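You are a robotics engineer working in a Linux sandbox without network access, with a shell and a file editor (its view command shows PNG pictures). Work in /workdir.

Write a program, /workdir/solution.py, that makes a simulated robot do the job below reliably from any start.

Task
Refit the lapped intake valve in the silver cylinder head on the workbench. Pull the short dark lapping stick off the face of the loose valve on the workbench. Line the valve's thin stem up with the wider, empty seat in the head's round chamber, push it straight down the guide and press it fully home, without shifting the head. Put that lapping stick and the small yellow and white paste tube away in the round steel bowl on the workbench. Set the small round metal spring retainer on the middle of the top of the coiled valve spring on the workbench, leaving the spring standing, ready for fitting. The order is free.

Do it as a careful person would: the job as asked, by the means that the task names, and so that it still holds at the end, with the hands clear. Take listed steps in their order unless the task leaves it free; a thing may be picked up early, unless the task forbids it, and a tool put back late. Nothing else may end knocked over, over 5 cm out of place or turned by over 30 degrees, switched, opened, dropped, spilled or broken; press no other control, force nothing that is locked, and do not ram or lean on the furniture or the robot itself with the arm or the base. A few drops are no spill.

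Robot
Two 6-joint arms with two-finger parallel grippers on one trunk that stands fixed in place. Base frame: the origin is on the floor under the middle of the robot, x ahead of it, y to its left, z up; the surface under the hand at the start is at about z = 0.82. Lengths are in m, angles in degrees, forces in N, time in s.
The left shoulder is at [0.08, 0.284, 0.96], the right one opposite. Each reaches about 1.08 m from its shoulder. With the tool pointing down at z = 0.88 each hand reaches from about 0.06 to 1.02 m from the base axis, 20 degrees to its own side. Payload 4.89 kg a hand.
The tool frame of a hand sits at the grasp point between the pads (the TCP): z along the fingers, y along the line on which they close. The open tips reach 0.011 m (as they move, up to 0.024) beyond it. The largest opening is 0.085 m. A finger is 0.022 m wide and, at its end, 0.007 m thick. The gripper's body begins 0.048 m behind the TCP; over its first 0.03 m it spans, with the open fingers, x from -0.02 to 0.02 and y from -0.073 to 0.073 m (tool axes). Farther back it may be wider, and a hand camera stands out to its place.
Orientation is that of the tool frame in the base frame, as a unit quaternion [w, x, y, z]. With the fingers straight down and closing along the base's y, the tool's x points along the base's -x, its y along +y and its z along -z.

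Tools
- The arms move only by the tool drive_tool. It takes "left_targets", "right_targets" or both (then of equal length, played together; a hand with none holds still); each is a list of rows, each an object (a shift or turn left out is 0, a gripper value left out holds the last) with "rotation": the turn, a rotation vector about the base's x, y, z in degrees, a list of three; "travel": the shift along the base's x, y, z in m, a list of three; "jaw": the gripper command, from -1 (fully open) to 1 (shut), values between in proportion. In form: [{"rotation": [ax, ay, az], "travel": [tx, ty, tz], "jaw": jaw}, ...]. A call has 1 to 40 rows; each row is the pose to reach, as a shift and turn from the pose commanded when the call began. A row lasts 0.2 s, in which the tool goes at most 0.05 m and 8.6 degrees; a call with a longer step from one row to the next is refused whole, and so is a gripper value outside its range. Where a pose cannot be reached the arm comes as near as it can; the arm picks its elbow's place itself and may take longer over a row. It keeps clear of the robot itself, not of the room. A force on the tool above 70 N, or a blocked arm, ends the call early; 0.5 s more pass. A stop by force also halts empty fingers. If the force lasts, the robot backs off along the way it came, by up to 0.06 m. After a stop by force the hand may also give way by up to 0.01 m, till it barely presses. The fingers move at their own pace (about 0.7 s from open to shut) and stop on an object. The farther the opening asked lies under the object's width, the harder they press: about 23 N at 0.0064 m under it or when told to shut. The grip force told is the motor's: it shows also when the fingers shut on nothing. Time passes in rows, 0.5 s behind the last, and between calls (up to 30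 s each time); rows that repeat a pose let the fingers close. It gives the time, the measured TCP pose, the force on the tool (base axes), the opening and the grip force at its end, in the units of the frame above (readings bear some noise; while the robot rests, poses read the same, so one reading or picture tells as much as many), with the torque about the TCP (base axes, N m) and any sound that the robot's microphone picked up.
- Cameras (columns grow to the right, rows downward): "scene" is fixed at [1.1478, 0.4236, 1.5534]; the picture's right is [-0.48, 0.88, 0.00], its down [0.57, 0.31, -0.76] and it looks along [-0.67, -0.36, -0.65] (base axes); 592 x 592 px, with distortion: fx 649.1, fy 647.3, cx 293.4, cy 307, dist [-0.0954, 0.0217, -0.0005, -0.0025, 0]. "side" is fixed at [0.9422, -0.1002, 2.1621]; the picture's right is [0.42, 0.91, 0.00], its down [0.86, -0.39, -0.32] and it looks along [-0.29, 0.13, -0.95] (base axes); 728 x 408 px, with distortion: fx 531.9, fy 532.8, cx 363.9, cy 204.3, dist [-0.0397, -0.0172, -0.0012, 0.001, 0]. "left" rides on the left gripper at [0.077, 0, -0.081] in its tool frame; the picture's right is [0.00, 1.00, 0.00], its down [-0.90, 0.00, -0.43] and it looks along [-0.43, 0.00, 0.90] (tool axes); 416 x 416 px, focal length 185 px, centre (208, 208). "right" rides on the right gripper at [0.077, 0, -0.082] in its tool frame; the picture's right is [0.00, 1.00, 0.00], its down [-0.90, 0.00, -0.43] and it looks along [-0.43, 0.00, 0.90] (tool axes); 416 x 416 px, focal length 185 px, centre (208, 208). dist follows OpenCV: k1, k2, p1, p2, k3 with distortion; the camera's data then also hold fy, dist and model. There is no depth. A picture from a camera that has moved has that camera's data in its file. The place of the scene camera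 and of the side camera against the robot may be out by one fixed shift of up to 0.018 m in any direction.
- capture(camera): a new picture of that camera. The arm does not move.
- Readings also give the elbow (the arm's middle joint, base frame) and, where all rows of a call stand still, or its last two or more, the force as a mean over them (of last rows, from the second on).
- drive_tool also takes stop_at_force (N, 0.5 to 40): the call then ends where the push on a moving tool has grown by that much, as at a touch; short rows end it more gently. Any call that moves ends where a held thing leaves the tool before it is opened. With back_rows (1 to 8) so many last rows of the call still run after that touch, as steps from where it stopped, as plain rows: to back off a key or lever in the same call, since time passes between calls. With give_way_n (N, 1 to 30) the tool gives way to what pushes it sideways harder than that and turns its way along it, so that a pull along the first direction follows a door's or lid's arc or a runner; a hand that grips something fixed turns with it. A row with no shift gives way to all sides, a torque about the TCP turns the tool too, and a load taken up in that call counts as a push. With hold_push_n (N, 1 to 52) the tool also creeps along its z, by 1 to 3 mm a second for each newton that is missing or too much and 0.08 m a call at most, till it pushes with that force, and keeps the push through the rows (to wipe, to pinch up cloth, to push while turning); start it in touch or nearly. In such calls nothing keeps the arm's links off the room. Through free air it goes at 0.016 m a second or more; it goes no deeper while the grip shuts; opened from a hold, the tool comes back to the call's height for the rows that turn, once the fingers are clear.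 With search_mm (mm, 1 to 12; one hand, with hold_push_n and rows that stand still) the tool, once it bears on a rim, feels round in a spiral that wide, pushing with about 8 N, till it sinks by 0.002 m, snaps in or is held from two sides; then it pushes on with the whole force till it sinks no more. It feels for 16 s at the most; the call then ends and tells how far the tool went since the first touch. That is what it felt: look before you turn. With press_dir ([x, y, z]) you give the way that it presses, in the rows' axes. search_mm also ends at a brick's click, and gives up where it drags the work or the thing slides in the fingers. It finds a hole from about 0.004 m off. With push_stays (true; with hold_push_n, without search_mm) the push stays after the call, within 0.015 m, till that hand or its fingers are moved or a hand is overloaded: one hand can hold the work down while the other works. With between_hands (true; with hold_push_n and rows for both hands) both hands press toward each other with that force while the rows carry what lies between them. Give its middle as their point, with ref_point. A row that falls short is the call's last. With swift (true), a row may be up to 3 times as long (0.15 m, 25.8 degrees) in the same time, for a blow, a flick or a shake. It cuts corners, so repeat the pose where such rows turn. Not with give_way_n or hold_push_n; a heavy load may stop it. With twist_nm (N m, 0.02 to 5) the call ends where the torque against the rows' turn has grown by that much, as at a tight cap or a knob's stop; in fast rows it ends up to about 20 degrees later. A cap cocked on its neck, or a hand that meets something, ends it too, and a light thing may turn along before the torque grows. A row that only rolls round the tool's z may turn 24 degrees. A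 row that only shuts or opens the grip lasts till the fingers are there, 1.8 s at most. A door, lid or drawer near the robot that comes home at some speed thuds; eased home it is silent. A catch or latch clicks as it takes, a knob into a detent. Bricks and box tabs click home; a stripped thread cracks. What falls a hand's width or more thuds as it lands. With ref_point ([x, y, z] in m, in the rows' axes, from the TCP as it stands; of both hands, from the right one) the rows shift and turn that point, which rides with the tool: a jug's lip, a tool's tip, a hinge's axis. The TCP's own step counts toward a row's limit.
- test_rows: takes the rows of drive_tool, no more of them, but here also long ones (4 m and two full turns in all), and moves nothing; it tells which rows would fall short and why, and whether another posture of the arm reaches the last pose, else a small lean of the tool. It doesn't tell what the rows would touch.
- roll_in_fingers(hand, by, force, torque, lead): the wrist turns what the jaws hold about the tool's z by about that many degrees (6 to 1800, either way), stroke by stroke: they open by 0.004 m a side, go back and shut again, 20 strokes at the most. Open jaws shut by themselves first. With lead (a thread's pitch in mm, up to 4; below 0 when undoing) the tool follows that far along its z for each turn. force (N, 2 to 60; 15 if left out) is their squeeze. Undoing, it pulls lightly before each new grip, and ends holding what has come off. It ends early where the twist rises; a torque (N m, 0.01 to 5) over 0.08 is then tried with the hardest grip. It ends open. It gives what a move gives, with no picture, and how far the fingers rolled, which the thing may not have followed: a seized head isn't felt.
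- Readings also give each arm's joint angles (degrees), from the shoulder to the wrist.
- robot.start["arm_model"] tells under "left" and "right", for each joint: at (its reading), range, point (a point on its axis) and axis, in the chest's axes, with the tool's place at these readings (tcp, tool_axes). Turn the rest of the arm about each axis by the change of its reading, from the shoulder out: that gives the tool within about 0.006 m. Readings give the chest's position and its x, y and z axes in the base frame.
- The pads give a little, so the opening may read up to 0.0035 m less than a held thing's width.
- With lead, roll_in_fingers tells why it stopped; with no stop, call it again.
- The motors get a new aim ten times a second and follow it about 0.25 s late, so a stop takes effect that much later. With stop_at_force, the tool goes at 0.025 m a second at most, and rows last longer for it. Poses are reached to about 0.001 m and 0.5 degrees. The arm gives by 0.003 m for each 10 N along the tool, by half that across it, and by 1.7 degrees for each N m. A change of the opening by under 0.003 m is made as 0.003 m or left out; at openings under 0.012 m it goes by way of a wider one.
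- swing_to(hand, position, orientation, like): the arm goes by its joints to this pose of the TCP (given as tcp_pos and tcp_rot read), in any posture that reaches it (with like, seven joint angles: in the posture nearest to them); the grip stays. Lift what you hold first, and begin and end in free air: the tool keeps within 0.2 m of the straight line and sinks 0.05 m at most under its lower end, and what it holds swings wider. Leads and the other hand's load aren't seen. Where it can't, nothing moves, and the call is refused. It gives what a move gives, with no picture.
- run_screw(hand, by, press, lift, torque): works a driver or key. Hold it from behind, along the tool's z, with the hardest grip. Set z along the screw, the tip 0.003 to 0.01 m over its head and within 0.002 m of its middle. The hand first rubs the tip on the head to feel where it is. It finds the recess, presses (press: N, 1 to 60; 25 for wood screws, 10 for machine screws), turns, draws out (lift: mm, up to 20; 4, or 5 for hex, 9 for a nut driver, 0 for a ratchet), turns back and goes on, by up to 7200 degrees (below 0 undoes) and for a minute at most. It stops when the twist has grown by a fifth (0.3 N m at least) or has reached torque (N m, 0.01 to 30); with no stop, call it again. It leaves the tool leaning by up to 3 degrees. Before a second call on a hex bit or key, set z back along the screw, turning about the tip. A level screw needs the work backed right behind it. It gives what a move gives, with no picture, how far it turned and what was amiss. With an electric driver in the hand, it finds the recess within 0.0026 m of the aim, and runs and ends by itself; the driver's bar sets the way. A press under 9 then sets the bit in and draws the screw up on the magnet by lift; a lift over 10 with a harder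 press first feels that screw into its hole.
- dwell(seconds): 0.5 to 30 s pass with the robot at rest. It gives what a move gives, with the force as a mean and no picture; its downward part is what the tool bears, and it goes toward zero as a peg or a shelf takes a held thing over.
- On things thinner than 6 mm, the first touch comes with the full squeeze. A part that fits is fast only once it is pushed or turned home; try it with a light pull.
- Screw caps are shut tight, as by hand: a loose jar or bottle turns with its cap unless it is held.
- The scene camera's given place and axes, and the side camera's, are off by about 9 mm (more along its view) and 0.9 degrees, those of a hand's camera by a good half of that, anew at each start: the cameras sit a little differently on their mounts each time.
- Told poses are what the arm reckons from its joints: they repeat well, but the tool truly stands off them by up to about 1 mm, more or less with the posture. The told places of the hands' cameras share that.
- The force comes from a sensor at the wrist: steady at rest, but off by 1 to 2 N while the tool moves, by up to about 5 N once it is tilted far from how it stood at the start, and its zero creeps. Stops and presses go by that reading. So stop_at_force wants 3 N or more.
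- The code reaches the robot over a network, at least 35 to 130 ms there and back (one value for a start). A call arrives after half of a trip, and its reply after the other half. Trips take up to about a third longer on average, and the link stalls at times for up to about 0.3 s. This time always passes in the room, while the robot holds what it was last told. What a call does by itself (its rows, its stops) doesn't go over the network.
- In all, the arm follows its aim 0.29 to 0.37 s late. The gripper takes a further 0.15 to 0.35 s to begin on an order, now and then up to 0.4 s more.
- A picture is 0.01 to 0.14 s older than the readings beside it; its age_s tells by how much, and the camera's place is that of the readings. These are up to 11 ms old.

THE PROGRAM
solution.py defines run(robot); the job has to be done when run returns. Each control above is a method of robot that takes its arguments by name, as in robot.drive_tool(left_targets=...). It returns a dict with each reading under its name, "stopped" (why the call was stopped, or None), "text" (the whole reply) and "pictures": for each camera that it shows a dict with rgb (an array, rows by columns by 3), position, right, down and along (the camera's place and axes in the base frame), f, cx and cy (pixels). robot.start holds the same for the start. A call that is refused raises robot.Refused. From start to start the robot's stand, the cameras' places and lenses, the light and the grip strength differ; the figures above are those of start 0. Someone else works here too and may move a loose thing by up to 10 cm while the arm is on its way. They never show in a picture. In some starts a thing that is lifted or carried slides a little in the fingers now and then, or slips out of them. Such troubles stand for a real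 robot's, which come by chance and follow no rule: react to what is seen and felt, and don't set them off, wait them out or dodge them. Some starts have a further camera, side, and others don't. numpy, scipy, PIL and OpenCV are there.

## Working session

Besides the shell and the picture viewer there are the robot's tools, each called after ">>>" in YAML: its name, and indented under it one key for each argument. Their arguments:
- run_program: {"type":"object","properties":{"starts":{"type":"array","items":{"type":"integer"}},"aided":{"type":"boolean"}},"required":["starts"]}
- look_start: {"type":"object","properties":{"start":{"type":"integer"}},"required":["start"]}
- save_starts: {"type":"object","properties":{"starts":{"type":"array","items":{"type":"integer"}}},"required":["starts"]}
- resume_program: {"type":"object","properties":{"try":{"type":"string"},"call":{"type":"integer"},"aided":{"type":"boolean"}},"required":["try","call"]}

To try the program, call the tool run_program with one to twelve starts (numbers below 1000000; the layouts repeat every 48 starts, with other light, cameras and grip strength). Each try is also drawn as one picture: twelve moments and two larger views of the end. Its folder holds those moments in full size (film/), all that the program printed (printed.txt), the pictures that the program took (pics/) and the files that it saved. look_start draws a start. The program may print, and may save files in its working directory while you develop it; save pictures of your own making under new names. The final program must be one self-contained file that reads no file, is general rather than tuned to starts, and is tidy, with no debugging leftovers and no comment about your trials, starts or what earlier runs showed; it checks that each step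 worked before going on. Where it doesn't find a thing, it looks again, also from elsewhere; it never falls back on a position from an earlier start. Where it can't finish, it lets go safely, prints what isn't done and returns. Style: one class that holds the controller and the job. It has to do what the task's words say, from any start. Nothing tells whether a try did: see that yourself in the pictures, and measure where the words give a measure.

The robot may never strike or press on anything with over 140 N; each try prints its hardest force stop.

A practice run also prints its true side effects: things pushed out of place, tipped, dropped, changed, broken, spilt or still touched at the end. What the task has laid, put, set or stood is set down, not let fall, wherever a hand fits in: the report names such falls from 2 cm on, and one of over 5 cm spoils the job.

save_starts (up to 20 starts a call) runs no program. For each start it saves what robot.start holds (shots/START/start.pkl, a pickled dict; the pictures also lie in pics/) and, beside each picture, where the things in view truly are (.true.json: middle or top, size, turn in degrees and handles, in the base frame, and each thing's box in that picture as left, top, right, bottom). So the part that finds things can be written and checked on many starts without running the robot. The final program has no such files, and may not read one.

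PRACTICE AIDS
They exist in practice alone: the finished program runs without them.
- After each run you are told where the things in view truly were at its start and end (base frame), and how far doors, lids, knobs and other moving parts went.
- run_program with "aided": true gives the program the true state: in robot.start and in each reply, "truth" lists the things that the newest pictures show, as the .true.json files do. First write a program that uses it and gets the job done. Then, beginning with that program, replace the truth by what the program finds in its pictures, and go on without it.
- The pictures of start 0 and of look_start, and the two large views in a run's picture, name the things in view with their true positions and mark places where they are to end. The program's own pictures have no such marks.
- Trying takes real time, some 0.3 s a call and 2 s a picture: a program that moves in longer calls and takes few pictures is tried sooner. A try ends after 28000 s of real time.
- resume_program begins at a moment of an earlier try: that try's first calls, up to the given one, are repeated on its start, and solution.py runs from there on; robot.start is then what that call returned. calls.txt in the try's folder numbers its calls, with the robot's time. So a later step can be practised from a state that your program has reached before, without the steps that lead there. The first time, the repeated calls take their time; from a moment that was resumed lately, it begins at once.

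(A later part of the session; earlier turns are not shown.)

```bash
cd /workdir; wc -l dev/main.py dev/job.py; cat dev/main.py
```

```text
  462 dev/main.py
  872 dev/job.py
 1334 total
"""Refit the lapped intake valve, put its tools away and set the retainer on the spring.

Things are found by matching their outlines in the pictures of the two hand cameras. The left hand
holds the valve by its stem while the right pulls the stick off. The right hand then takes the
valve by its rim, has the stem's place measured by the left camera, and pushes it down the guide.
Lengths are in m unless they are said to be in mm. A pose is a 4 x 4 matrix.
"""
import itertools

import cv2
import numpy as np
from scipy.optimize import least_squares
from scipy.spatial.transform import Rotation

MM, DEG = 0.001, np.pi / 180
X, Y, Z = np.eye(3)
TABLE, BOWL_FLOOR = 0.82, 0.823
SIDES = {'left': 1, 'right': -1}
DOWNWARD = np.diag([-1.0, 1.0, -1.0])
FULL_OPENING = 0.085
CAMERA = np.array([0.077, 0, -0.081])
JOINTS = [0, 1, 3, 4, 5, 6]
YAWS = np.array([0, 30, -30, 60, -60, 90, -90, 120, -120, 150, -150, 180]) * DEG
MAP_MIDDLE, MAP_HALF, MAP_CELL = (0.6, 0), 0.7, 0.005
# The height that unknown things are taken to have: small ones, bulky ones, and bulky ones to be safe.
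FLAT, LOW, TALL = 0.02, 0.05, 0.2
TRIES = 20


# ---------------------------------------------------------------- geometry

def unit(v):
    return v / (np.linalg.norm(v, axis=-1, keepdims=True) + 1e-12)


def dot(a, b):
    return (a * b).sum(-1, keepdims=True)


def turn(vector):
    return Rotation.from_rotvec(vector).as_matrix()


def turn_between(start, end):
    return Rotation.from_matrix(end[:3, :3] @ start[:3, :3].T).as_rotvec()


def pose_of(position, rotation=np.eye(3)):
    return np.block([[rotation, np.reshape(position, (3, 1))], [np.zeros(3), 1]])


def pose_along(position, x, z):
    """The pose with this x axis and with its z axis as near to z as can be."""
    x = unit(x)
    z = unit(z - x * (z @ x))
    return pose_of(position, np.array([x, np.cross(z, x), z]).T)


def upright(position, yaw=0.0, lean=(0, 0, 0)):
    """A tool pose with the fingers down, turned about the vertical and then leant."""
    return pose_of(position, turn(lean) @ turn(Z * yaw) @ DOWNWARD)


def yaw_and_lean(pose):
    axis = np.cross(-Z, pose[:3, 2])
    lean = unit(axis) * np.arctan2(np.linalg.norm(axis), -pose[2, 2])
    level = turn(-lean) @ pose[:3, :3] @ DOWNWARD
    return np.arctan2(level[1, 0], level[0, 0]), lean


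def shift(x=0.0, y=0.0, z=0.0):
    return pose_of((x, y, z))


def spin(axis, degrees):
    return pose_of((0, 0, 0), turn(axis * degrees * DEG))


def inverse(pose):
    return np.linalg.inv(pose)


def at(pose):
    return pose[:3, 3]


def moved(pose, points):
    return np.asarray(points) @ pose[:3, :3].T + at(pose)


def apart(a, b):
    """The distance between two poses as seen from above."""
    return np.linalg.norm(a[:2, 3] - b[:2, 3])


def finger_reach(opening):
    """How far the finger tips stand out beyond the TCP."""
    return np.sqrt(0.057 ** 2 - (opening / 2 - 0.005) ** 2) - 0.033


def hand_points(opening):
    """Points on the outside of a hand, in its tool frame: fingers, links, body, wrist and camera."""
    half, tips = opening / 2, finger_reach(opening)
    slices = [(0, 0.011, half + 0.007, tips), (0, 0.011, half + 0.013, -0.005), (0, 0.018, half + 0.034, -0.03),
              (0, 0.02, 0.055 + half / 2, -0.05), (0, 0.038, 0.05, -0.085), (0, 0.045, 0.045, -0.14),
              (0, 0.06, 0.06, -0.22), (CAMERA[0], 0.024, 0.022, -0.07), (CAMERA[0], 0.024, 0.022, -0.11)]
    return np.array([(x + i * dx, j * dy, z) for x, dx, dy, z in slices
                     for i in (-1, 1) for j in (-1, -0.5, 0, 0.5, 1)])


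# ---------------------------------------------------------------- the parts
# An outline is a table of edge pieces, written in mm. Each lies on a circle (middle, axis, radius),
# at the place where the edge's outward normal makes a given angle with the axis in the picture.
# Its last three numbers tell whether the inside is lighter, greyer and yellower than the outside.

DARK, LIGHT, STEEL, GREY, YELLOW = (-1, 0, 0), (1, 0, 0), (0.3, 0.7, 0), (0, 1, 0), (0, 0, 1)


def arc(middle, axis, radius, tone, angles):
    return [[*np.multiply(middle, MM), *unit(np.array(axis, float)), radius * MM, angle * DEG, *tone]
            for angle in angles]


def ring(middle, radius, tone, count, axis=Z):
    return arc(middle, axis, radius, tone, np.arange(count) * 360 / count)


def rod(start, end, radius, tone, count):
    """Both flanks of a round part that lies along x; the radius may be a pair, for a taper."""
    radii = np.linspace(*np.broadcast_to(radius, 2), count)
    return [piece for x, r in zip(np.linspace(start, end, count), radii)
            for piece in arc((x, 0, 0), X, r, tone, (90, -90))]


def border(corners, tone, step):
    """Straight edges from corner to corner, with the inside on their left as seen from above."""
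    pieces = []
    for a, b in itertools.pairwise(np.array(corners, float)):
        count = round(np.linalg.norm(b - a) / step)
        for t in (np.arange(count) + 0.5) / count:
            pieces += arc((*(a + (b - a) * t), 0), (*(b - a), 0), 0, tone, [90])
    return pieces


# The valve's frame has its origin in the face and x along the stem; the stick shares it.
# The head's frame has its origin in the deck, above the guide of the empty seat.
STEM = rod(20, 65, 2.3, STEEL, 10) + 2 * arc((68, 0, 0), X, 2, STEEL, [0])
STEM_END = rod(41, 65, 2.3, GREY, 7) + 2 * arc((68, 0, 0), X, 2.2, GREY, (-30, 0, 30))
FACE = ring((0, 0, 0), 12.5, GREY, 24, X)
HANGING = (rod(42, 66, 2.3, LIGHT, 8) + 2 * arc((68, 0, 0), X, 2.2, LIGHT, (-30, 0, 30))
           + ring((0, 0, 0), 12.5, DARK, 24, X))
VALVE = (rod(20, 65, 2, GREY, 8) + 2 * arc((68, 0, 0), X, 1.5, GREY, (-30, 0, 30)) + rod(7, 12, 1.7, GREY, 2)
         + arc((17, 0, 0), X, 1, LIGHT, (150, 180, 210))
         + arc((0.5, 0, 0), X, 12.3, DARK, np.outer((8, 15, 30, 60, 90, 120, 150, 165), (1, -1)).ravel()))
SHAFT = (rod(-7, -13, (6, 4.8), DARK, 3) + rod(-19, -47, 4.1, DARK, 5) + rod(-19, -47, 2, GREY, 4)
         + arc((-52.3, 0, 0), X, 3, STEEL, (-30, 0, 30)) + rod(-55, -65, 4.8, GREY, 3) + rod(-55, -64, 3.2, LIGHT, 2)
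         + arc((-69, 0, 0), X, 3, GREY, (150, 180, 210)))
CUP = arc((-1, 0, 0), X, 8.8, DARK, (-90, -45, -15, -5, 5, 15, 45, 90))
TUBES = [border([(21, 11), (-28.5, 19), (-28.5, -19), (21, -11)], tone, 5)
         + border([(0, 14), (-19, 17), (-19, -17), (0, -14), (0, 14)], YELLOW, 5)
         + rod(28, 33, 7.3, tone, 2) + arc((35, 0, 0), X, 7.3, tone, (-20, 0, 20)) for tone in (LIGHT, DARK)]
DECK = (ring((3.2, -13.6, 0), 27, DARK, 24)
        + border([(-48.1, -60), (-48.1, 29), (-63.5, 29), (-63.5, -60), (-48.1, -60)], DARK, 8)
        + [piece for x, y in ((-31.9, -40.6), (-29.9, 19.4), (32.1, -40.6), (29.1, 19.4))
           for piece in ring((x, y, 0), 4.4, DARK, 12)])
SPRING_TOP = ring((0, 0, 0), 7.2, DARK, 20) + ring((0, 0, 0), 10.4, (0.4, -0.2, 0), 20)
SPRING_SIDE = ([piece for z in range(-33, -3, 4) for piece in arc((0, 0, z), Z, 10.4, DARK, (90, -90))]
               + arc((0, 0, -35), Z, 10.4, DARK, (120, 150, 180, 210, 240)) + ring((0, 0, 0), 7.2, DARK, 12))
RETAINERS = [ring((0, 0, 0), 10.7, tone, 20) + ring((0, 0, 4), 2.6, DARK, 10) for tone in (LIGHT, GREY, DARK)]

OUTLINES = {
    'head': [DECK], 'bowl': [ring((0, 0, -3), 74, GREY, 60)], 'tube': TUBES, 'spring': [SPRING_TOP, SPRING_SIDE],
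    'retainer': RETAINERS, 'valve and stick': [VALVE + SHAFT], 'stick': [SHAFT + CUP],
    'valve': [VALVE + arc((0.5, 0, 0), X, 12.3, DARK, (172, 177, 183, 188))],
}
PARTED = ('valve', 'stick')
# How each lies at rest: the height of its origin in mm, and the slope of its x axis (None if round).
RESTS = {'head': (90, 0), 'bowl': (60, None), 'tube': (10, 0), 'spring': (36, None), 'retainer': (2, None),
         'valve and stick': (12.4, 5), 'stick': (9, 3), 'valve': (12.3, -9)}
# For a close look from above: the height of the TCP over the bench in mm, and the score that is sure.
LOOKS = {'head': (190, 0.75), 'bowl': (160, 0.48), 'tube': (110, 0.62), 'spring': (90, 0.7), 'retainer': (85, 0.75),
         'valve and stick': (135, 0.64), 'stick': (105, 0.55), 'valve': (105, 0.6)}
LIKELY = 0.65
# How each is taken, in mm: where along x, how far above that the TCP is, the opening before,
# and the least and the greatest width of a good grip.
GRASPS = {'tube': (6, 16, 52, 17, 42), 'retainer': (0, 24.8, 32, 9, 23), 'stick': (-34, 17, 24, 6, 13),
          'valve and stick': (28, 14, 24, 3, 7), 'valve': (28, 14, 22, 3, 7)}
# The room that the bulky things take up, in mm: from and to in x, from and to in y, and their height.
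BULKS = {'head': (-88, 65, -96, 79, 90), 'tube': (-29, 35, -19, 19, 0), 'spring': (-11, 11, -11, 11, 38)}
DECK_MIDDLE, DECK_HALF = (-0.015, -0.015), 0.054
PITCHES = (0, 15, -15, 30, -30, 45, -45)
TIP = np.array([0.068, 0, 0])
GUIDE_DEPTH, SEAT_DEPTH = 0.033, 0.009
SEATED = ring((0, 0, -9), 12.5, LIGHT, 24)

# Tool poses in the valve's frame: on the stem, on the stick, and round the rim.
ON_STEM = shift(0.028, 0, 0.014) @ spin(X, 180)
ON_STICK = spin(X, -90) @ shift(-0.038, 0, 0.016) @ spin(X, 180)
ON_RIM = pose_along((-0.0175, 0, 0), Z, X)


def trace(outline, positions, rotations, eye):
    """Edge points and their outward normals for several poses of an outline, as seen from eye."""
    middle = positions[:, None] + outline[:, :3] @ rotations.transpose(0, 2, 1)
    axis = outline[:, 3:6] @ rotations.transpose(0, 2, 1)
    sight = unit(middle - eye)
    across = unit(np.cross(sight, axis) + 1e-9)
    normal = np.cos(outline[:, 7:8]) * np.cross(across, sight) + np.sin(outline[:, 7:8]) * across
    return middle + outline[:, 6:7] * unit(normal - axis * dot(axis, normal)), normal


def skin_of(name):
    """Points on the outside of a thing, in its own frame."""
    outline = np.array(OUTLINES[name][0])
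    return np.vstack([outline[:, :3] + outline[:, 6:7] * np.cross(outline[:, 3:6], side)
                      for side in (X, -X, Y, -Y, Z, -Z)])


def middle_of(name, pose):
    points = np.array(OUTLINES[name][0])[:, :3]
    return moved(pose, (points.min(0) + points.max(0)) / 2 * (name != 'head'))


# ---------------------------------------------------------------- pictures
# A view is a picture with its camera's pose. Its colours are scaled so that the bench is white.
# 'free' marks the pixels that the hand does not hide.

def blur(image, sigma):
    return cv2.GaussianBlur(image, (0, 0), sigma)


def sample(image, pixels, mode=cv2.INTER_LINEAR):
    return cv2.remap(image, pixels.astype(np.float32), None, mode)


def project(view, points):
    local = (points - at(view['pose'])) @ view['pose'][:3, :3]
    return local[..., :2] / np.maximum(local[..., 2:], MM) * view['f'] + view['centre']


def on_level(view, pixels, z=TABLE):
    eye = at(view['pose'])
    rays = np.insert((pixels - view['centre']) / view['f'], 2, 1, -1) @ view['pose'][:3, :3].T
    return eye + rays * (z - eye[2]) / rays[..., 2:]


def level_grid(middle, half, step, z):
    offsets = np.arange(-half, half + step / 2, step)
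    x, y = np.meshgrid(middle[0] + offsets, middle[1] + offsets, indexing='ij')
    return np.dstack([x, y, np.full_like(x, z)])


def tones(image):
    """Lightness, greyness and yellowness."""
    light = image.mean(2)
    red, green, blue = (image / (light[..., None] + 0.15)).transpose(2, 0, 1)
    return light, blue - red, green - blue


def bench_in(view, points):
    """For points on the bench: whether a view shows them well, how light, and whether in a foreign colour."""
    pixels = project(view, points)
    light, grey, yellow = tones(sample(blur(view['image'], 1.5), pixels))
    near = np.linalg.norm(points[..., :2] - at(view['pose'])[:2], axis=2) < 0.22
    return near & (sample(view['free'], pixels) > 0.99), light, (np.abs(grey) > 0.13) | (np.abs(yellow) > 0.14)


def slopes_of(plane):
    return np.dstack([cv2.Sobel(plane, -1, 1, 0), cv2.Sobel(plane, -1, 0, 1)])


def edge_maps(image, sigma):
    """The slopes of the three tones, evened out so that any clear edge gives about 1."""
    light, grey, yellow = tones(blur(image, sigma))
    maps = []
    for tone, faint in ((light, 0.1 * (blur(light, 4 * sigma) + 0.2)), (grey, 0.05), (yellow, 0.08)):
        slope = slopes_of(tone) * (sigma / 3)
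        maps.append(slope / np.sqrt(2 * blur((slope ** 2).sum(2), 2.5 * sigma) + faint ** 2)[..., None])
    return maps


def doubled(image):
    return cv2.resize(image, None, fx=2, fy=2, interpolation=cv2.INTER_CUBIC)


def make_view(picture, opening, wood):
    axes = Rotation.from_matrix(np.array([picture[key] for key in ('right', 'down', 'along')]).T).as_matrix()
    image = (picture['rgb'] / wood).astype(np.float32)
    rows, columns = np.indices(image.shape[:2])
    aside = np.maximum(np.abs(columns - picture['cx']) - opening * 750 - 25, 0)
    return {'pose': pose_of(picture['position'], axes), 'f': picture['f'], 'image': image,
            'centre': np.array([picture['cx'], picture['cy']]) - 0.5,
            'free': (rows < picture['cy'] + 22 + aside / 2).astype(np.float32),
            'edges': edge_maps(doubled(image), 1.4), 'signed': True}


def changes(view, earlier, z):
    """A view with only those edges, of either sign, that an earlier view of the level z does not have."""
    back = project(earlier, on_level(view, np.indices(view['free'].shape).T, z))
    now, before = (slopes_of(np.log(blur(doubled(image.mean(2)), 1.2).clip(0) + 0.15))
                   for image in (view['image'], sample(earlier['image'], back, cv2.INTER_CUBIC)))
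    slack = 0.15 + 0.35 * cv2.dilate(np.linalg.norm(before, axis=2), np.ones((3, 3)))
    strength = (2.5 * (np.linalg.norm(now - before, axis=2) - slack)).clip(0, 1)
    return dict(view, edges=[unit(now - before) * strength[..., None]], signed=False,
                free=view['free'] * sample(earlier['free'], back))


def remounted(view, mount):
    return dict(view, pose=view['pose'] @ pose_of(mount[:3], turn(mount[3:])))


def between_fingers(view):
    return dict(view, free=np.ones_like(view['free']))


def match(view, outline, positions, rotations):
    """How well the picture bears out an outline in each of several poses: about 1 at best."""
    points, normals = trace(outline, positions, rotations, at(view['pose']))
    pixels = project(view, points)
    inward = unit(pixels - project(view, points + normals * 1e-4))
    support = sum(dot(sample(slopes, 2 * pixels + 0.5), inward)[..., 0] * weights
                  for slopes, weights in zip(view['edges'], outline[:, 8:].T) if weights.any())
    support = support if view['signed'] else support ** 2
    return (support * sample(view['free'], pixels)).sum(1) / np.abs(outline[:, 8:]).sum()


def fit(sights, pose, spread):
    """The pose near the given one that best explains pairs of a view and an outline, and its score.

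    The spread tells how far the pose may be off: along its own axes in mm, about them in degrees.
    """
    sights = [(view, np.array(outline)) for view, outline in sights]
    random = np.random.default_rng(0)
    scale = np.multiply(spread, [MM] * 3 + [DEG] * 3)
    best, width = np.zeros(6), np.eye(6)
    for count in [1500] + [200] * 14:
        tries = best + random.normal(size=(count, 6)) @ width * (scale > 0)
        tries[0] = best
        positions = moved(pose, (tries * scale)[:, :3])
        rotations = pose[:3, :3] @ turn((tries * scale)[:, 3:])
        scores = np.mean([match(view, outline, positions, rotations) for view, outline in sights], 0)
        order = np.argsort(0.003 * (tries ** 2).sum(1) - scores)[:16]
        best, rest = tries[order[0]], tries[order] - tries[order[0]]
        width = np.linalg.cholesky(0.8 * rest.T @ rest / len(rest) + 0.15 * width.T @ width).T
    return pose_of(positions[order[0]], rotations[order[0]]), scores[order[0]]


def refit(view, name, pose, spread):
    """The best fit of any of a thing's outlines."""
    return max((fit([(view, outline)], pose, spread) for outline in OUTLINES[name]), key=lambda sighting: sighting[1])


def scan(view, outline, z, middle, half, turns):
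    """The few likeliest level poses of an outline at height z, within a square about middle."""
    outline = np.array(outline)
    step = max(1.2 * MM, (view['pose'][2, 3] - z) / view['f'])
    edge = int(np.max(np.linalg.norm(outline[:, :2], axis=1) + outline[:, 6]) / step) + 2
    grid = level_grid(middle, half + edge * step, step, z)
    pixels = project(view, grid)
    free = cv2.erode(sample(view['free'], pixels), np.ones((7, 7)))
    planes = [slopes[..., k] * free for slopes in edge_maps(sample(view['image'], pixels, cv2.INTER_CUBIC), 1.0)
              for k in (1, 0)]
    size = len(grid) - 2 * edge
    angles = np.arange(turns) * 360 * DEG / turns
    scores = np.zeros((turns, size, size), np.float32)
    shapes = trace(outline, np.zeros((turns, 3)), turn(angles[:, None] * Z), 100 * Z)
    for score, points, normals in zip(scores, *shapes):
        weights = -(outline[:, 8:, None] * normals[:, None, :2]).reshape(-1, 6).astype(np.float32)
        for piece, k in np.argwhere(np.abs(weights) > 0.1):
            i, j = np.round(points[piece, :2] / step).astype(int) + edge
            score += weights[piece, k] * planes[k][i:i + size, j:j + size]
    best = scores.max(0)
    peaks = np.argwhere((best == cv2.dilate(best, np.ones((13, 13)))) & (best > 0))
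    return [pose_of(grid[i + edge, j + edge], turn(Z * angles[scores[:, i, j].argmax()]))
            for i, j in sorted(peaks, key=lambda cell: -best[tuple(cell)])[:4]]


def spot(view, name, middle, half, surface=TABLE):
    """Poses in which a thing may lie on a level surface, with their scores, the best first."""
    height, slope = RESTS[name]
    found = []
    for outline in OUTLINES[name]:
        for pose in scan(view, outline, surface + height * MM, middle, half, 1 if slope is None else 72):
            loose = 9 if outline is SPRING_SIDE else 3
            found.append(fit([(view, outline)], pose @ spin(Y, -(slope or 0)),
                             (loose, loose, 0, 0, 0, 0 if slope is None else 3)))
    return sorted(found, key=lambda sighting: -sighting[1])


def spot_all(view, name):
    return spot(view, name, at(view['pose']) + 0.02 * X, 0.17)


def likely(name, sightings):
    """The few poses among the sightings of a thing that are worth a closer look, the best first."""
    return [pose for pose, score in sorted(sightings, key=lambda sighting: -sighting[1])[:3]
            if score > LIKELY * LOOKS[name][1]]


def spot_on_head(view, name, head):
    """The likeliest pose and its score, in a view of changes, for a thing on the deck or leaning out of the port."""
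    outline = np.array(rod(12, 65, 2.3, LIGHT, 12) + FACE if name == 'valve' else OUTLINES[name][0])
    outline[:, 8:] = LIGHT
    height, slope = RESTS[name]
    deck = moved(head, level_grid(DECK_MIDDLE, DECK_HALF, 3 * MM, 0).reshape(-1, 3))
    port = moved(head, level_grid((0, 0), 0.015, 3 * MM, 0).reshape(-1, 3))
    found = []
    for dip in (-(slope or 0), 25, 40, 55, 70) if name == 'valve' else (-(slope or 0),):
        poses = []
        for yaw in range(0, 360, 10):
            tilt = spin(Z, yaw) @ spin(Y, dip)
            positions = port - moved(tilt, TIP) if dip > 20 else deck - middle_of(name, tilt)
            positions[:, 2] = head[2, 3] + max(height * MM, -moved(tilt, TIP)[2] - GUIDE_DEPTH)
            scores = match(view, outline, positions, tilt[None, :3, :3])
            poses.append((scores.max(), shift(*positions[scores.argmax()]) @ tilt))
        found.append(fit([(view, outline)], max(poses, key=lambda pose: pose[0])[1], (2, 2, 1, 0, 4, 3)))
    return max(found, key=lambda sighting: sighting[1])


def grain_matches(first, second, middle, search):
    """Where patches of the bench's grain lie in two views: (pixel, pixel, sharpness) for each."""
    grid, grain, usable = level_grid(middle, 0.16, MM, TABLE), [], True
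    for view in (first, second):
        pixels = project(view, grid)
        flat = np.log(sample(view['image'].mean(2), pixels, cv2.INTER_CUBIC).clip(0) + 0.08)
        grain.append(blur(flat, 1) - blur(flat, 5))
        usable &= cv2.erode(sample(view['free'], pixels), np.ones((41, 41))) > 0.99
    size, wide = 16, 16 + search
    for i, j in itertools.product(range(wide, len(grid) - wide, size), repeat=2):
        if not usable[i, j]:
            continue
        scores = cv2.matchTemplate(grain[1][i - wide:i + wide + 1, j - wide:j + wide + 1],
                                   grain[0][i - size:i + size + 1, j - size:j + size + 1], cv2.TM_CCOEFF_NORMED)
        peak = np.array(np.unravel_index(scores.argmax(), scores.shape))
        if scores.max() < 0.75 or np.abs(peak - search).max() == search:
            continue
        s = scores[peak[0] - 1:peak[0] + 2, peak[1] - 1:peak[1] + 2]
        mixed = (s[0, 2] + s[2, 0] - s[0, 0] - s[2, 2]) / 4
        bend = np.array([[2 * s[1, 1] - s[0, 1] - s[2, 1], mixed], [mixed, 2 * s[1, 1] - s[1, 0] - s[1, 2]]])
        if np.linalg.eigvalsh(bend)[0] > 0.01:
            offset = peak - search + np.linalg.solve(bend, [s[2, 1] - s[0, 1], s[1, 2] - s[1, 0]]) / 2
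            yield (project(first, grid[i, j]), project(second, grid[i, j] + [*offset * MM, 0]),
                   np.linalg.cholesky(bend * 10))


def find_mount(views, middle):
    """The shift and turn of a camera on its mount that make its views of the bench agree."""
    def misfit(mount):
        gaps = [(on_level(remounted(a, mount), in_a) - on_level(remounted(b, mount), in_b))[:, None, :2] @ sharpness
                for a, b, in_a, in_b, sharpness in pairs]
        return np.r_[np.concatenate(gaps).ravel() / (0.3 * MM), mount / 0.01]

    mount = np.zeros(6)
    for search, loss in ((24, 'soft_l1'), (5, 'cauchy'), (2, 'cauchy')):
        pairs = []
        for a, b in itertools.combinations(views, 2):
            if matches := list(grain_matches(remounted(a, mount), remounted(b, mount), middle, search)):
                pairs.append((a, b, *map(np.array, zip(*matches))))
        mount = least_squares(misfit, mount, loss=loss, x_scale=MM).x
    return mount
```

```bash
cd /workdir; sed -n 1,420p dev/job.py
```

```text
# ---------------------------------------------------------------- the robot at work

class ValveRefit:
    """The controller and the job. What goes wrong raises RuntimeError, and the step is tried anew."""

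    def __init__(self, robot):
        self.robot, self.state = robot, robot.start
        self.arms, self.chest = robot.start['arm_model'], np.array(robot.start['chest position'])
        self.wood, self.mounts = {}, {}
        self.cells = level_grid(MAP_MIDDLE, MAP_HALF, MAP_CELL, TABLE)
        self.clutter, self.litter = np.full(self.cells.shape[:2], 0.5), np.zeros(self.cells.shape[:2])
        self.view, self.earlier_views = None, {}
        self.places, self.sightings, self.doubted = {}, {}, {}
        self.loads, self.grips, self.tried = {}, {}, []
        self.stuck_together = True

    # ------------------------------------------------------------ arms

    def tool(self, hand):
        turned = Rotation.from_quat(np.roll(self.state[hand + '_tcp_rot'], -1))
        return pose_of(self.state[hand + '_tcp_pos'], turned.as_matrix())

    def width(self, hand):
        return self.state[hand + '_width']

    def holder(self, name):
        return next((hand for hand, load in self.loads.items() if load == name), None)

    def carried(self, hand):
        return self.tool(hand) @ self.grips[hand]

    def call(self, control, **arguments):
        """Work a control, make sure that both hands still have their loads, and tell why it stopped."""
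        try:
            self.state = getattr(self.robot, control)(**arguments)
        except self.robot.Refused as refusal:
            raise RuntimeError(f'a move was refused: {refusal}') from refusal
        if 'pop' in self.state['text']:
            self.note_parting()
        stopped = self.state['stopped'] or ''
        for hand, name in self.loads.items():
            if self.width(hand) < 2.5 * MM or f'({hand} hand): the held thing left' in stopped:
                self.places[self.loads.pop(hand)] = self.carried(hand)
                raise RuntimeError(f'the {name} slipped out of the {hand} hand')
        return stopped

    def note_parting(self):
        self.stuck_together = False
        self.loads = {hand: 'valve' if name == 'valve and stick' else name for hand, name in self.loads.items()}

    def joints_for(self, hand, pose, joints, spare):
        """Joint angles near the given ones that reach a pose with some degrees to spare; else None."""
        arm, joints = self.arms[hand], np.array(joints, float)
        for _ in range(12):
            link, axes, pivots = pose_of(self.chest), [], []
            for i in JOINTS:
                axis, pivot = np.array(arm['axis'][i]), pose_of(arm['point'][i])
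                axes.append(link[:3, :3] @ axis)
                pivots.append(at(link @ pivot))
                link = link @ pivot @ spin(axis, joints[i] - arm['at'][i]) @ inverse(pivot)
            tool = link @ pose_of(arm['tcp'], np.transpose(arm['tool_axes']))
            error = np.r_[at(pose) - at(tool), 0.3 * turn_between(tool, pose)]
            if np.linalg.norm(error) < 0.5 * MM:
                low, high = np.array(arm['range'])[JOINTS].T
                margin = min(*(joints[JOINTS] - low) / (1, 1, 5, 1, 1, 1), *high - joints[JOINTS])
                return joints if margin > spare and np.min(pivots[:-1], 0)[2] > TABLE + 0.08 else None
            slopes = np.c_[np.cross(axes, at(tool) - np.array(pivots)), 0.3 * np.array(axes)]
            step = np.linalg.solve(slopes @ slopes.T + 1e-5 * np.eye(6), slopes @ error)
            joints[JOINTS] += step.clip(-0.4, 0.4) / DEG
        return None

    def can_follow(self, hand, poses, spare=0.5):
        joints = self.state[hand + '_joint angles']
        return (all((joints := self.joints_for(hand, pose, joints, 0.5)) is not None for pose in poses)
                and self.joints_for(hand, poses[-1], joints, spare) is not None)

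    def route(self, hand, goal, pace=0.04, spare=0.5):
        """A pose for each row on the straight way to a goal, turning whichever way the wrist can."""
        start = self.tool(hand)
        (yaw, lean), (last_yaw, last_lean) = yaw_and_lean(start), yaw_and_lean(goal)
        way, short = at(goal) - at(start), (last_yaw - yaw + np.pi) % (2 * np.pi) - np.pi
        for sweep in (short, short - np.copysign(2 * np.pi, short)):
            count = int(max(np.linalg.norm(way) / pace, np.linalg.norm([sweep, *(last_lean - lean)]) / (7 * DEG))) + 1
            poses = [upright(at(start) + way * t, yaw + sweep * t, lean + (last_lean - lean) * t)
                     for t in np.arange(1, count + 1) / count]
            if self.can_follow(hand, poses, spare):
                return poses
        return None

    def reaches(self, hand, pose):
        return self.route(hand, pose, spare=4) is not None

    def follow(self, hand, poses, opening=None, guard=None):
        """Drive through poses. With a guard, in N, stop at a touch and tell whether there was one."""
        if poses is None:
            raise RuntimeError(f'a place is out of the {hand} hand\'s reach')
        jaw = {} if opening is None else {'jaw': 1 - 2 * float(opening) / FULL_OPENING}
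        options = {'stop_at_force': guard} if guard else {}
        start = self.tool(hand)
        for first in range(0, len(poses), 22):
            part = poses[first:first + 22]
            rows = [{'travel': (at(pose) - at(start)).tolist(), 'rotation': (turn_between(start, pose) / DEG).tolist(),
                     **jaw} for pose in part]
            if stopped := self.call('drive_tool', **{hand + '_targets': rows}, **options):
                if 'row 1 ' in stopped and 'the held thing left' in stopped:
                    return self.follow(hand, poses[first:], opening, guard)
                if guard:
                    return True
                raise RuntimeError(stopped)
            start = part[-1]
        if np.linalg.norm(at(start) - at(self.tool(hand))) > 0.008:
            raise RuntimeError(f'the {hand} hand fell short of its goal')
        return False

    def move(self, hand, goal, opening=None, pace=0.025, guard=None):
        return self.follow(hand, self.route(hand, goal, pace), opening, guard)

    def rise(self, hand, height):
        self.move(hand, shift(z=height) @ self.tool(hand), pace=0.015)

    def back_off(self, hand, distance):
        self.move(hand, self.tool(hand) @ shift(z=-distance))

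    def set_jaws(self, hand, opening):
        self.call('drive_tool', **{hand + '_targets': [{'jaw': 1 - 2 * float(opening) / FULL_OPENING}]})
        return self.width(hand)

    # ------------------------------------------------------------ keeping clear of things

    def note_clutter(self, view):
        """Mark on the map where a view shows something other than bare wood."""
        seen, light, foreign = bench_in(view, self.cells)
        self.clutter += 0.25 * seen * (light > 0.4) * (foreign - self.clutter)

    def note_litter(self, name):
        """Mark the small or dark things that the last view shows round a thing, until that is in the hand."""
        seen, light, foreign = bench_in(self.view, self.cells)
        dark = light < 0.55 * cv2.morphologyEx(light, cv2.MORPH_CLOSE, np.ones((9, 9)))
        marks = np.uint8(seen & (dark | (light > 0.4) & foreign) & (self.relief() <= FLAT))
        own = np.transpose(self.cells_under(moved(self.places[name], skin_of(name)))[::-1])
        cv2.fillConvexPoly(marks, cv2.convexHull(np.int32(own)), 0)
        self.litter = cv2.morphologyEx(marks, cv2.MORPH_OPEN, np.ones((3, 3)))

    def relief(self, assumed=LOW):
        """The height of what stands on each cell of the map, with an assumed one for unknown things."""
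        unknown, known = np.uint8(self.clutter > 0.55), np.zeros_like(self.clutter)
        for name in self.places.keys() & {'bowl', *BULKS}:
            x, y = moved(inverse(self.places[name]), self.cells).transpose(2, 0, 1)[:2] / MM
            if name == 'bowl':
                outside = np.hypot(x, y) - 77
                height = np.interp(np.hypot(x, y), (47, 69), (0, 60))
            else:
                *box, height = BULKS[name]
                outside = np.max([box[0] - x, x - box[1], box[2] - y, y - box[3]], 0)
            unknown[outside < 15] = 0
            known = np.maximum(known, (outside < 4) * height * MM)
        unknown = cv2.dilate(cv2.erode(unknown, np.ones((5, 5))), np.ones((7, 7)))
        return np.max([known, unknown * assumed, self.litter * FLAT], 0)

    def depths(self):
        """How far each cell of the map lies inside the ground plan of things; below 0 where it is free."""
        taken = np.uint8(self.relief() > 0)
        inside, outside = (cv2.distanceTransform(mask, cv2.DIST_L2, 5) for mask in (taken, 1 - taken))
        return (inside - outside) * MAP_CELL

    def cells_under(self, points):
        index = np.round((points - self.cells[0, 0])[..., :2] / MAP_CELL).astype(int).clip(0, len(self.cells) - 1)
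        return index[..., 0], index[..., 1]

    def gaps(self, hand, poses, opening=None, floor=-1.0, assumed=LOW):
        """How far the hand and its load are above things in each pose; the bare bench counts as floor."""
        points = hand_points(self.width(hand) if opening is None else opening)
        if hand in self.loads:
            points = np.vstack([points, moved(self.grips[hand], skin_of(self.loads[hand]))])
        points = np.array([moved(pose, points) for pose in poses])
        heights = self.relief(assumed)[self.cells_under(points)]
        return (points[..., 2] - TABLE - np.where(heights > 0, heights, floor)).min(1)

    def leeways(self, poses, opening):
        """The room that an empty hand has on its way into each pose, where things may overhang a little."""
        points = np.vstack([hand_points(opening) - back * Z for back in np.arange(5) * 0.015])
        points = np.array([moved(pose, points) for pose in poses])
        cells, z = self.cells_under(points), points[..., 2] - TABLE
        beside = 0.4 * (0.05 - z).clip(0) * (1 - self.litter[cells]) - self.depths()[cells]
        likely_room, sure_room = (np.maximum(beside, np.where(beside < 0, z - self.relief(assumed)[cells], 0)).min(1)
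                                  for assumed in (LOW, TALL))
        return 0.8 * likely_room.clip(max=4 * MM) + 0.2 * sure_room.clip(max=4 * MM)

    def best(self, hand, poses, room):
        """The index of the first pose within reach that has enough room or, if none has, of the roomiest."""
        for index in np.argsort(-np.round(room, 3).clip(max=4 * MM), kind='stable'):
            if self.reaches(hand, poses[index]):
                return index
        raise RuntimeError(f'a place is out of the {hand} hand\'s reach')

    def choose(self, hand, poses, opening=None, assumed=LOW):
        return poses[self.best(hand, poses, self.gaps(hand, poses, opening, assumed=assumed))]

    def overhung(self, point):
        """Whether the bowl or the head stands close by a point on the bench."""
        near = np.linalg.norm(self.cells[..., :2] - point[:2], axis=2) < 0.015
        return self.relief()[near].max(initial=0) > 0.055

    def open_ground(self, near, room):
        """The nearest point on the bench with this much room round it."""
        points = self.cells[self.depths() < -room]
        return points[np.linalg.norm(points - near, axis=1).argmin()]

    def free_spots(self, near):
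        """Points on the bench that both hands reach: the roomy ones first, and of those the nearest."""
        points, room = self.cells[::4, ::4].reshape(-1, 3), -self.depths()[::4, ::4].ravel()
        cost = np.linalg.norm(points - near, axis=1) - 5 * room.clip(max=0.11)
        for name, place in ({name: poses[0] for name, poses in self.sightings.items() if poses} | self.places).items():
            edges = moved(place, np.array(OUTLINES[name][0])[:, :3])
            cost += np.linalg.norm(points[:, None] - edges, axis=2).min(1) < 0.075
        shared = (np.abs(points[:, 0] - 0.5) < 0.11) & (np.abs(points[:, 1]) < 0.3)
        return points[shared][np.argsort(cost[shared])]

    def way_out(self, point, ways):
        """Of several level directions, the one that leads from a point to open ground, and not too far off."""
        paths = point + ways[:, None] * np.linspace(0, 0.1, 11)[:, None]
        depths, remote = self.depths()[self.cells_under(paths)], np.linalg.norm(paths[..., :2], axis=2) - 0.82
        return ways[(depths + 5 * (depths + 0.015).clip(0) + remote.clip(0)).sum(1).argmin()]

    def crossing(self, hand, goal):
        """Poses that lead clear of things from above the hand to above a goal.

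        A load goes slowly and low, and rather round tall things than over them. An empty hand goes
        high over unknown things if it can. A hand that cannot cross leaning crosses upright.
        """
        loaded, start = hand in self.loads, self.tool(hand)
        if direct := self.route(hand, goal, 0.015 if loaded else 0.04):
            aside = np.outer(np.sin(np.linspace(0, np.pi, len(direct) + 1)), np.cross(Z, at(goal) - at(start)))
            ways = [start, *direct], [upright(at(pose), yaw_and_lean(pose)[0]) for pose in [start, *direct]]
            for assumed, way in itertools.product([LOW] if loaded else [TALL, LOW], ways):
                plans = []
                for bulge in (0, 0.15, -0.15, 0.3, -0.3, 0.45, -0.45) if list(self.loads) == [hand] else (0,):
                    poses = np.array(way)
                    poses[:, :3, 3] += aside * bulge
                    gaps = self.gaps(hand, poses, floor=0.01, assumed=assumed)
                    height = np.max(poses[:, 2, 3] - gaps) + (0.015 if loaded else 0.03)
                    poses[:, 2, 3] = poses[:, 2, 3].clip(height)
                    plans.append((height + 0.05 * abs(bulge), poses))
                for _, poses in sorted(plans, key=lambda plan: plan[0]):
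                    if self.can_follow(hand, poses):
                        return poses
        raise RuntimeError(f'a place is out of the {hand} hand\'s reach')

    def travel(self, hand, goal, opening=None):
        """Go up, across and warily down."""
        poses = self.crossing(hand, goal)
        if not np.allclose(poses[0], self.tool(hand), atol=MM):
            self.move(hand, poses[0], pace=0.015 if hand in self.loads else 0.03)
        self.follow(hand, poses[1:], opening)
        if not np.allclose(poses[-1], goal, atol=MM) and self.move(hand, goal, pace=0.005, guard=4):
            raise RuntimeError(f'something is in the {hand} hand\'s way')

    def park(self, hand):
        home = upright((0.4, 0.5 * SIDES[hand], TABLE + 0.33))
        if hand not in self.loads and apart(self.tool(hand), home) > 0.02:
            self.travel(hand, home)

    # ------------------------------------------------------------ finding things

    def picture(self, hand):
        self.call('dwell', seconds=0.5)
        return self.robot.capture(camera=hand)['pictures'][hand]

    def look(self, hand):
        view = make_view(self.picture(hand), self.width(hand), self.wood[hand])
        self.view = remounted(view, self.mounts[hand])
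        return self.view

    def look_down(self, hand, point, height):
        """A view from above a point, or from as near as can be, with the TCP at this height over the bench."""
        self.park('right' if hand == 'left' else 'left')
        eye = np.array([*point[:2], TABLE + height - CAMERA[2]])
        outward = unit((point - self.arms[hand]['point'][0]) * (1, 1, 0))
        poses = [upright(eye - outward * short, yaw, np.cross(outward, Z) * lean * DEG) @ shift(*-CAMERA)
                 for short in (0, 0.05, 0.1, 0.2) for lean in (0, 15, 30) for yaw in YAWS]
        poses = [pose for pose in poses if abs(pose[2, 0]) < 0.15]
        self.travel(hand, self.choose(hand, poses, assumed=TALL if height < 0.15 else LOW))
        self.note_clutter(self.look(hand))
        return self.view

    def calibrate(self, hand):
        """Learn the colour of the bench, and how the hand's camera sits on its mount."""
        pictures = []
        for x, y, yaw in ((0.45, 0.25, 100), (0.45, 0.25, 0), (0.45, 0.25, -100), (0.52, 0.22, 0)):
            self.move(hand, upright((x, y * SIDES[hand], TABLE + 0.16), yaw * DEG), FULL_OPENING, pace=0.04)
            pictures.append(self.picture(hand))
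        self.wood[hand] = np.median([picture['rgb'][20:200, 100:316] for picture in pictures], axis=(0, 1, 2))
        views = [make_view(picture, FULL_OPENING, self.wood[hand]) for picture in pictures]
        self.mounts[hand] = find_mount(views, (0.43, 0.25 * SIDES[hand]))

    def sweep(self, near):
        """Views that cover the bench, the nearest first. Tall things may stand at its far side."""
        points = [np.array([x, y, TABLE]) for x in (0.36, 0.55, 0.74) for y in (0.33, 0.08, -0.08, -0.33)]
        for point in sorted(points, key=lambda p: (p[1] * near[1] < 0, np.linalg.norm(p - near))):
            hand = 'left' if point[1] > 0 else 'right'
            if hand not in self.loads and not (self.loads and abs(point[1]) < 0.2):
                yield self.look_down(hand, point, 0.17 if point[0] < 0.7 else 0.24)

    def hand_for(self, place, favourite):
        """The favourite hand, unless it is empty and the other is free and much nearer to a place."""
        def distance(hand):
            return apart(place, pose_of(self.arms[hand]['point'][0])) - 0.3 * (hand == favourite)

        return favourite if self.loads else min(SIDES, key=distance)

    def guesses(self, name, favourite):
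        """Where a thing may be: where it was, round about there, and wherever the bench shows its like."""
        last = self.places.get(name)
        yield from self.sightings.pop(name, [])
        if last is not None:
            yield last
            yield from likely(name, spot_all(self.look_down(self.hand_for(last, favourite), at(last), 0.22), name))
        for view in self.sweep(self.cells.mean((0, 1)) if last is None else at(last)):
            yield from likely(name, spot_all(view, name))

    def keep_view(self, name):
        self.earlier_views[name] = dict(self.view, pose=inverse(self.places[name]) @ self.view['pose'], edges=None)

    def changes_in(self, name, z):
        """Look at the head or the bowl, and give what has changed at height z since a view of it was kept."""
        self.find(name, 'right')
        earlier = self.earlier_views[name]
        return changes(self.view, dict(earlier, pose=self.places[name] @ earlier['pose']), z)

    def fallen_on_head(self, name):
        """Tell whether a thing that was lost over the head lies on it, and if so note where."""
        head, last = self.places.get('head'), self.places.get(name)
        if name not in GRASPS or last is None or head is None or last[2, 3] < head[2, 3] or apart(last, head) > 0.15:
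            return False
        place, score = spot_on_head(self.changes_in('head', head[2, 3]), name, self.places['head'])
        if score > 0.5:
            self.places[name] = place
        return score > 0.5

    def inspect(self, hand, name, place, surface=TABLE):
        """The exact pose of a thing that is near this place, seen from above; else None.

        The camera stands aside where something may overhang the thing. A long thing may lie propped up.
        """
        height, sure = LOOKS[name]
        for _ in range(4):
            middle = eye = middle_of(name, place)
            if name in GRASPS and surface == TABLE and self.overhung(middle):
                eye = self.open_ground(middle, 0.06)
            view = self.look_down(hand, eye, height * MM + surface - TABLE)
            place, score = next(iter(spot(view, name, middle, 0.07, surface)), (None, 0))
            if score < LIKELY * sure:
                return None
            if np.linalg.norm((middle_of(name, place) - middle)[:2]) < 0.012:
                if score <= sure and name in GRASPS and RESTS[name][1] is not None:
                    propped, score = refit(view, name, place, (2, 2, 4, 8, 8, 2))
                    place = shift(z=max(propped[2, 3] - place[2, 3], 0) / 2) @ place
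                return place if score > sure else None
        return None

    def find(self, name, favourite):
        """Note where a thing is, and tell which hand has seen it from close by."""
        for guess in self.guesses(name, favourite):
            hand = self.hand_for(guess, favourite)
            if (place := self.inspect(hand, name, guess)) is not None:
                self.places[name] = place
                if name in ('head', 'bowl') and name not in self.earlier_views:
                    self.keep_view(name)
                return hand
        raise RuntimeError(f'the {name} was not found')

    def known(self, name):
        if name not in self.places:
            self.find(name, next(iter(self.loads), 'right'))
        return self.places[name]

    def still_there(self, hand, name, leeway):
        """The pose of a thing that the hand is about to meet, seen past the fingers; None if it seems to have moved.

        A place that was doubted, and where the thing has then been found again, is trusted.
        """
        place = self.places[name]
        pose, score = refit(between_fingers(self.look(hand)), name, place, (3, 3, 0, 0, 0, 2))
        if score > LIKELY * LOOKS[name][1] and apart(pose, place) < leeway:
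            return pose
        doubted, self.doubted[name] = self.doubted.get(name, place), place
        return place if doubted is not place and apart(doubted, place) < 0.002 else None

    # ------------------------------------------------------------ taking and putting

    def grip(self, hand, name, place, least, most):
        """Shut the fingers on a thing, which they centre, and note how it sits in them."""
        opening = self.width(hand)
        if not least < self.set_jaws(hand, 0) < most:
            self.set_jaws(hand, opening)
            raise RuntimeError(f'the {hand} hand missed the {name}')
        grip = inverse(self.tool(hand)) @ place
        self.loads[hand], self.grips[hand] = name, shift(y=-middle_of(name, grip)[1]) @ grip
        self.places.pop(name, None)
        self.litter[:] = 0

    def release(self, hand, widen):
        self.places[self.loads.pop(hand)] = self.carried(hand)
        self.set_jaws(hand, self.width(hand) + widen)

    def grasps(self, name):
        """Tool poses for taking a thing properly, the plainest first, all with the finger tips off its support."""
        along, above, opening = np.multiply(GRASPS[name][:3], MM)
        place, slope = self.places[name], RESTS[name][1]
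        lowest = place[2, 3] - RESTS[name][0] * MM + (2 if slope else 0.5) * MM
        poses = []
        for pitch, yaw in itertools.product(PITCHES, YAWS + np.pi if slope is None else (0, np.pi)):
            pose = place @ shift(along) @ spin(Z, yaw / DEG) @ spin(Y, pitch) @ shift(z=above) @ spin(X, 180)
            excess = max(lowest - moved(pose, hand_points(opening))[:, 2].min(), 0) / -pose[2, 2]
            if excess <= max(finger_reach(opening) - above - 2.5 * MM, 0):
                poses.append(pose @ shift(z=-excess))
        return poses
```

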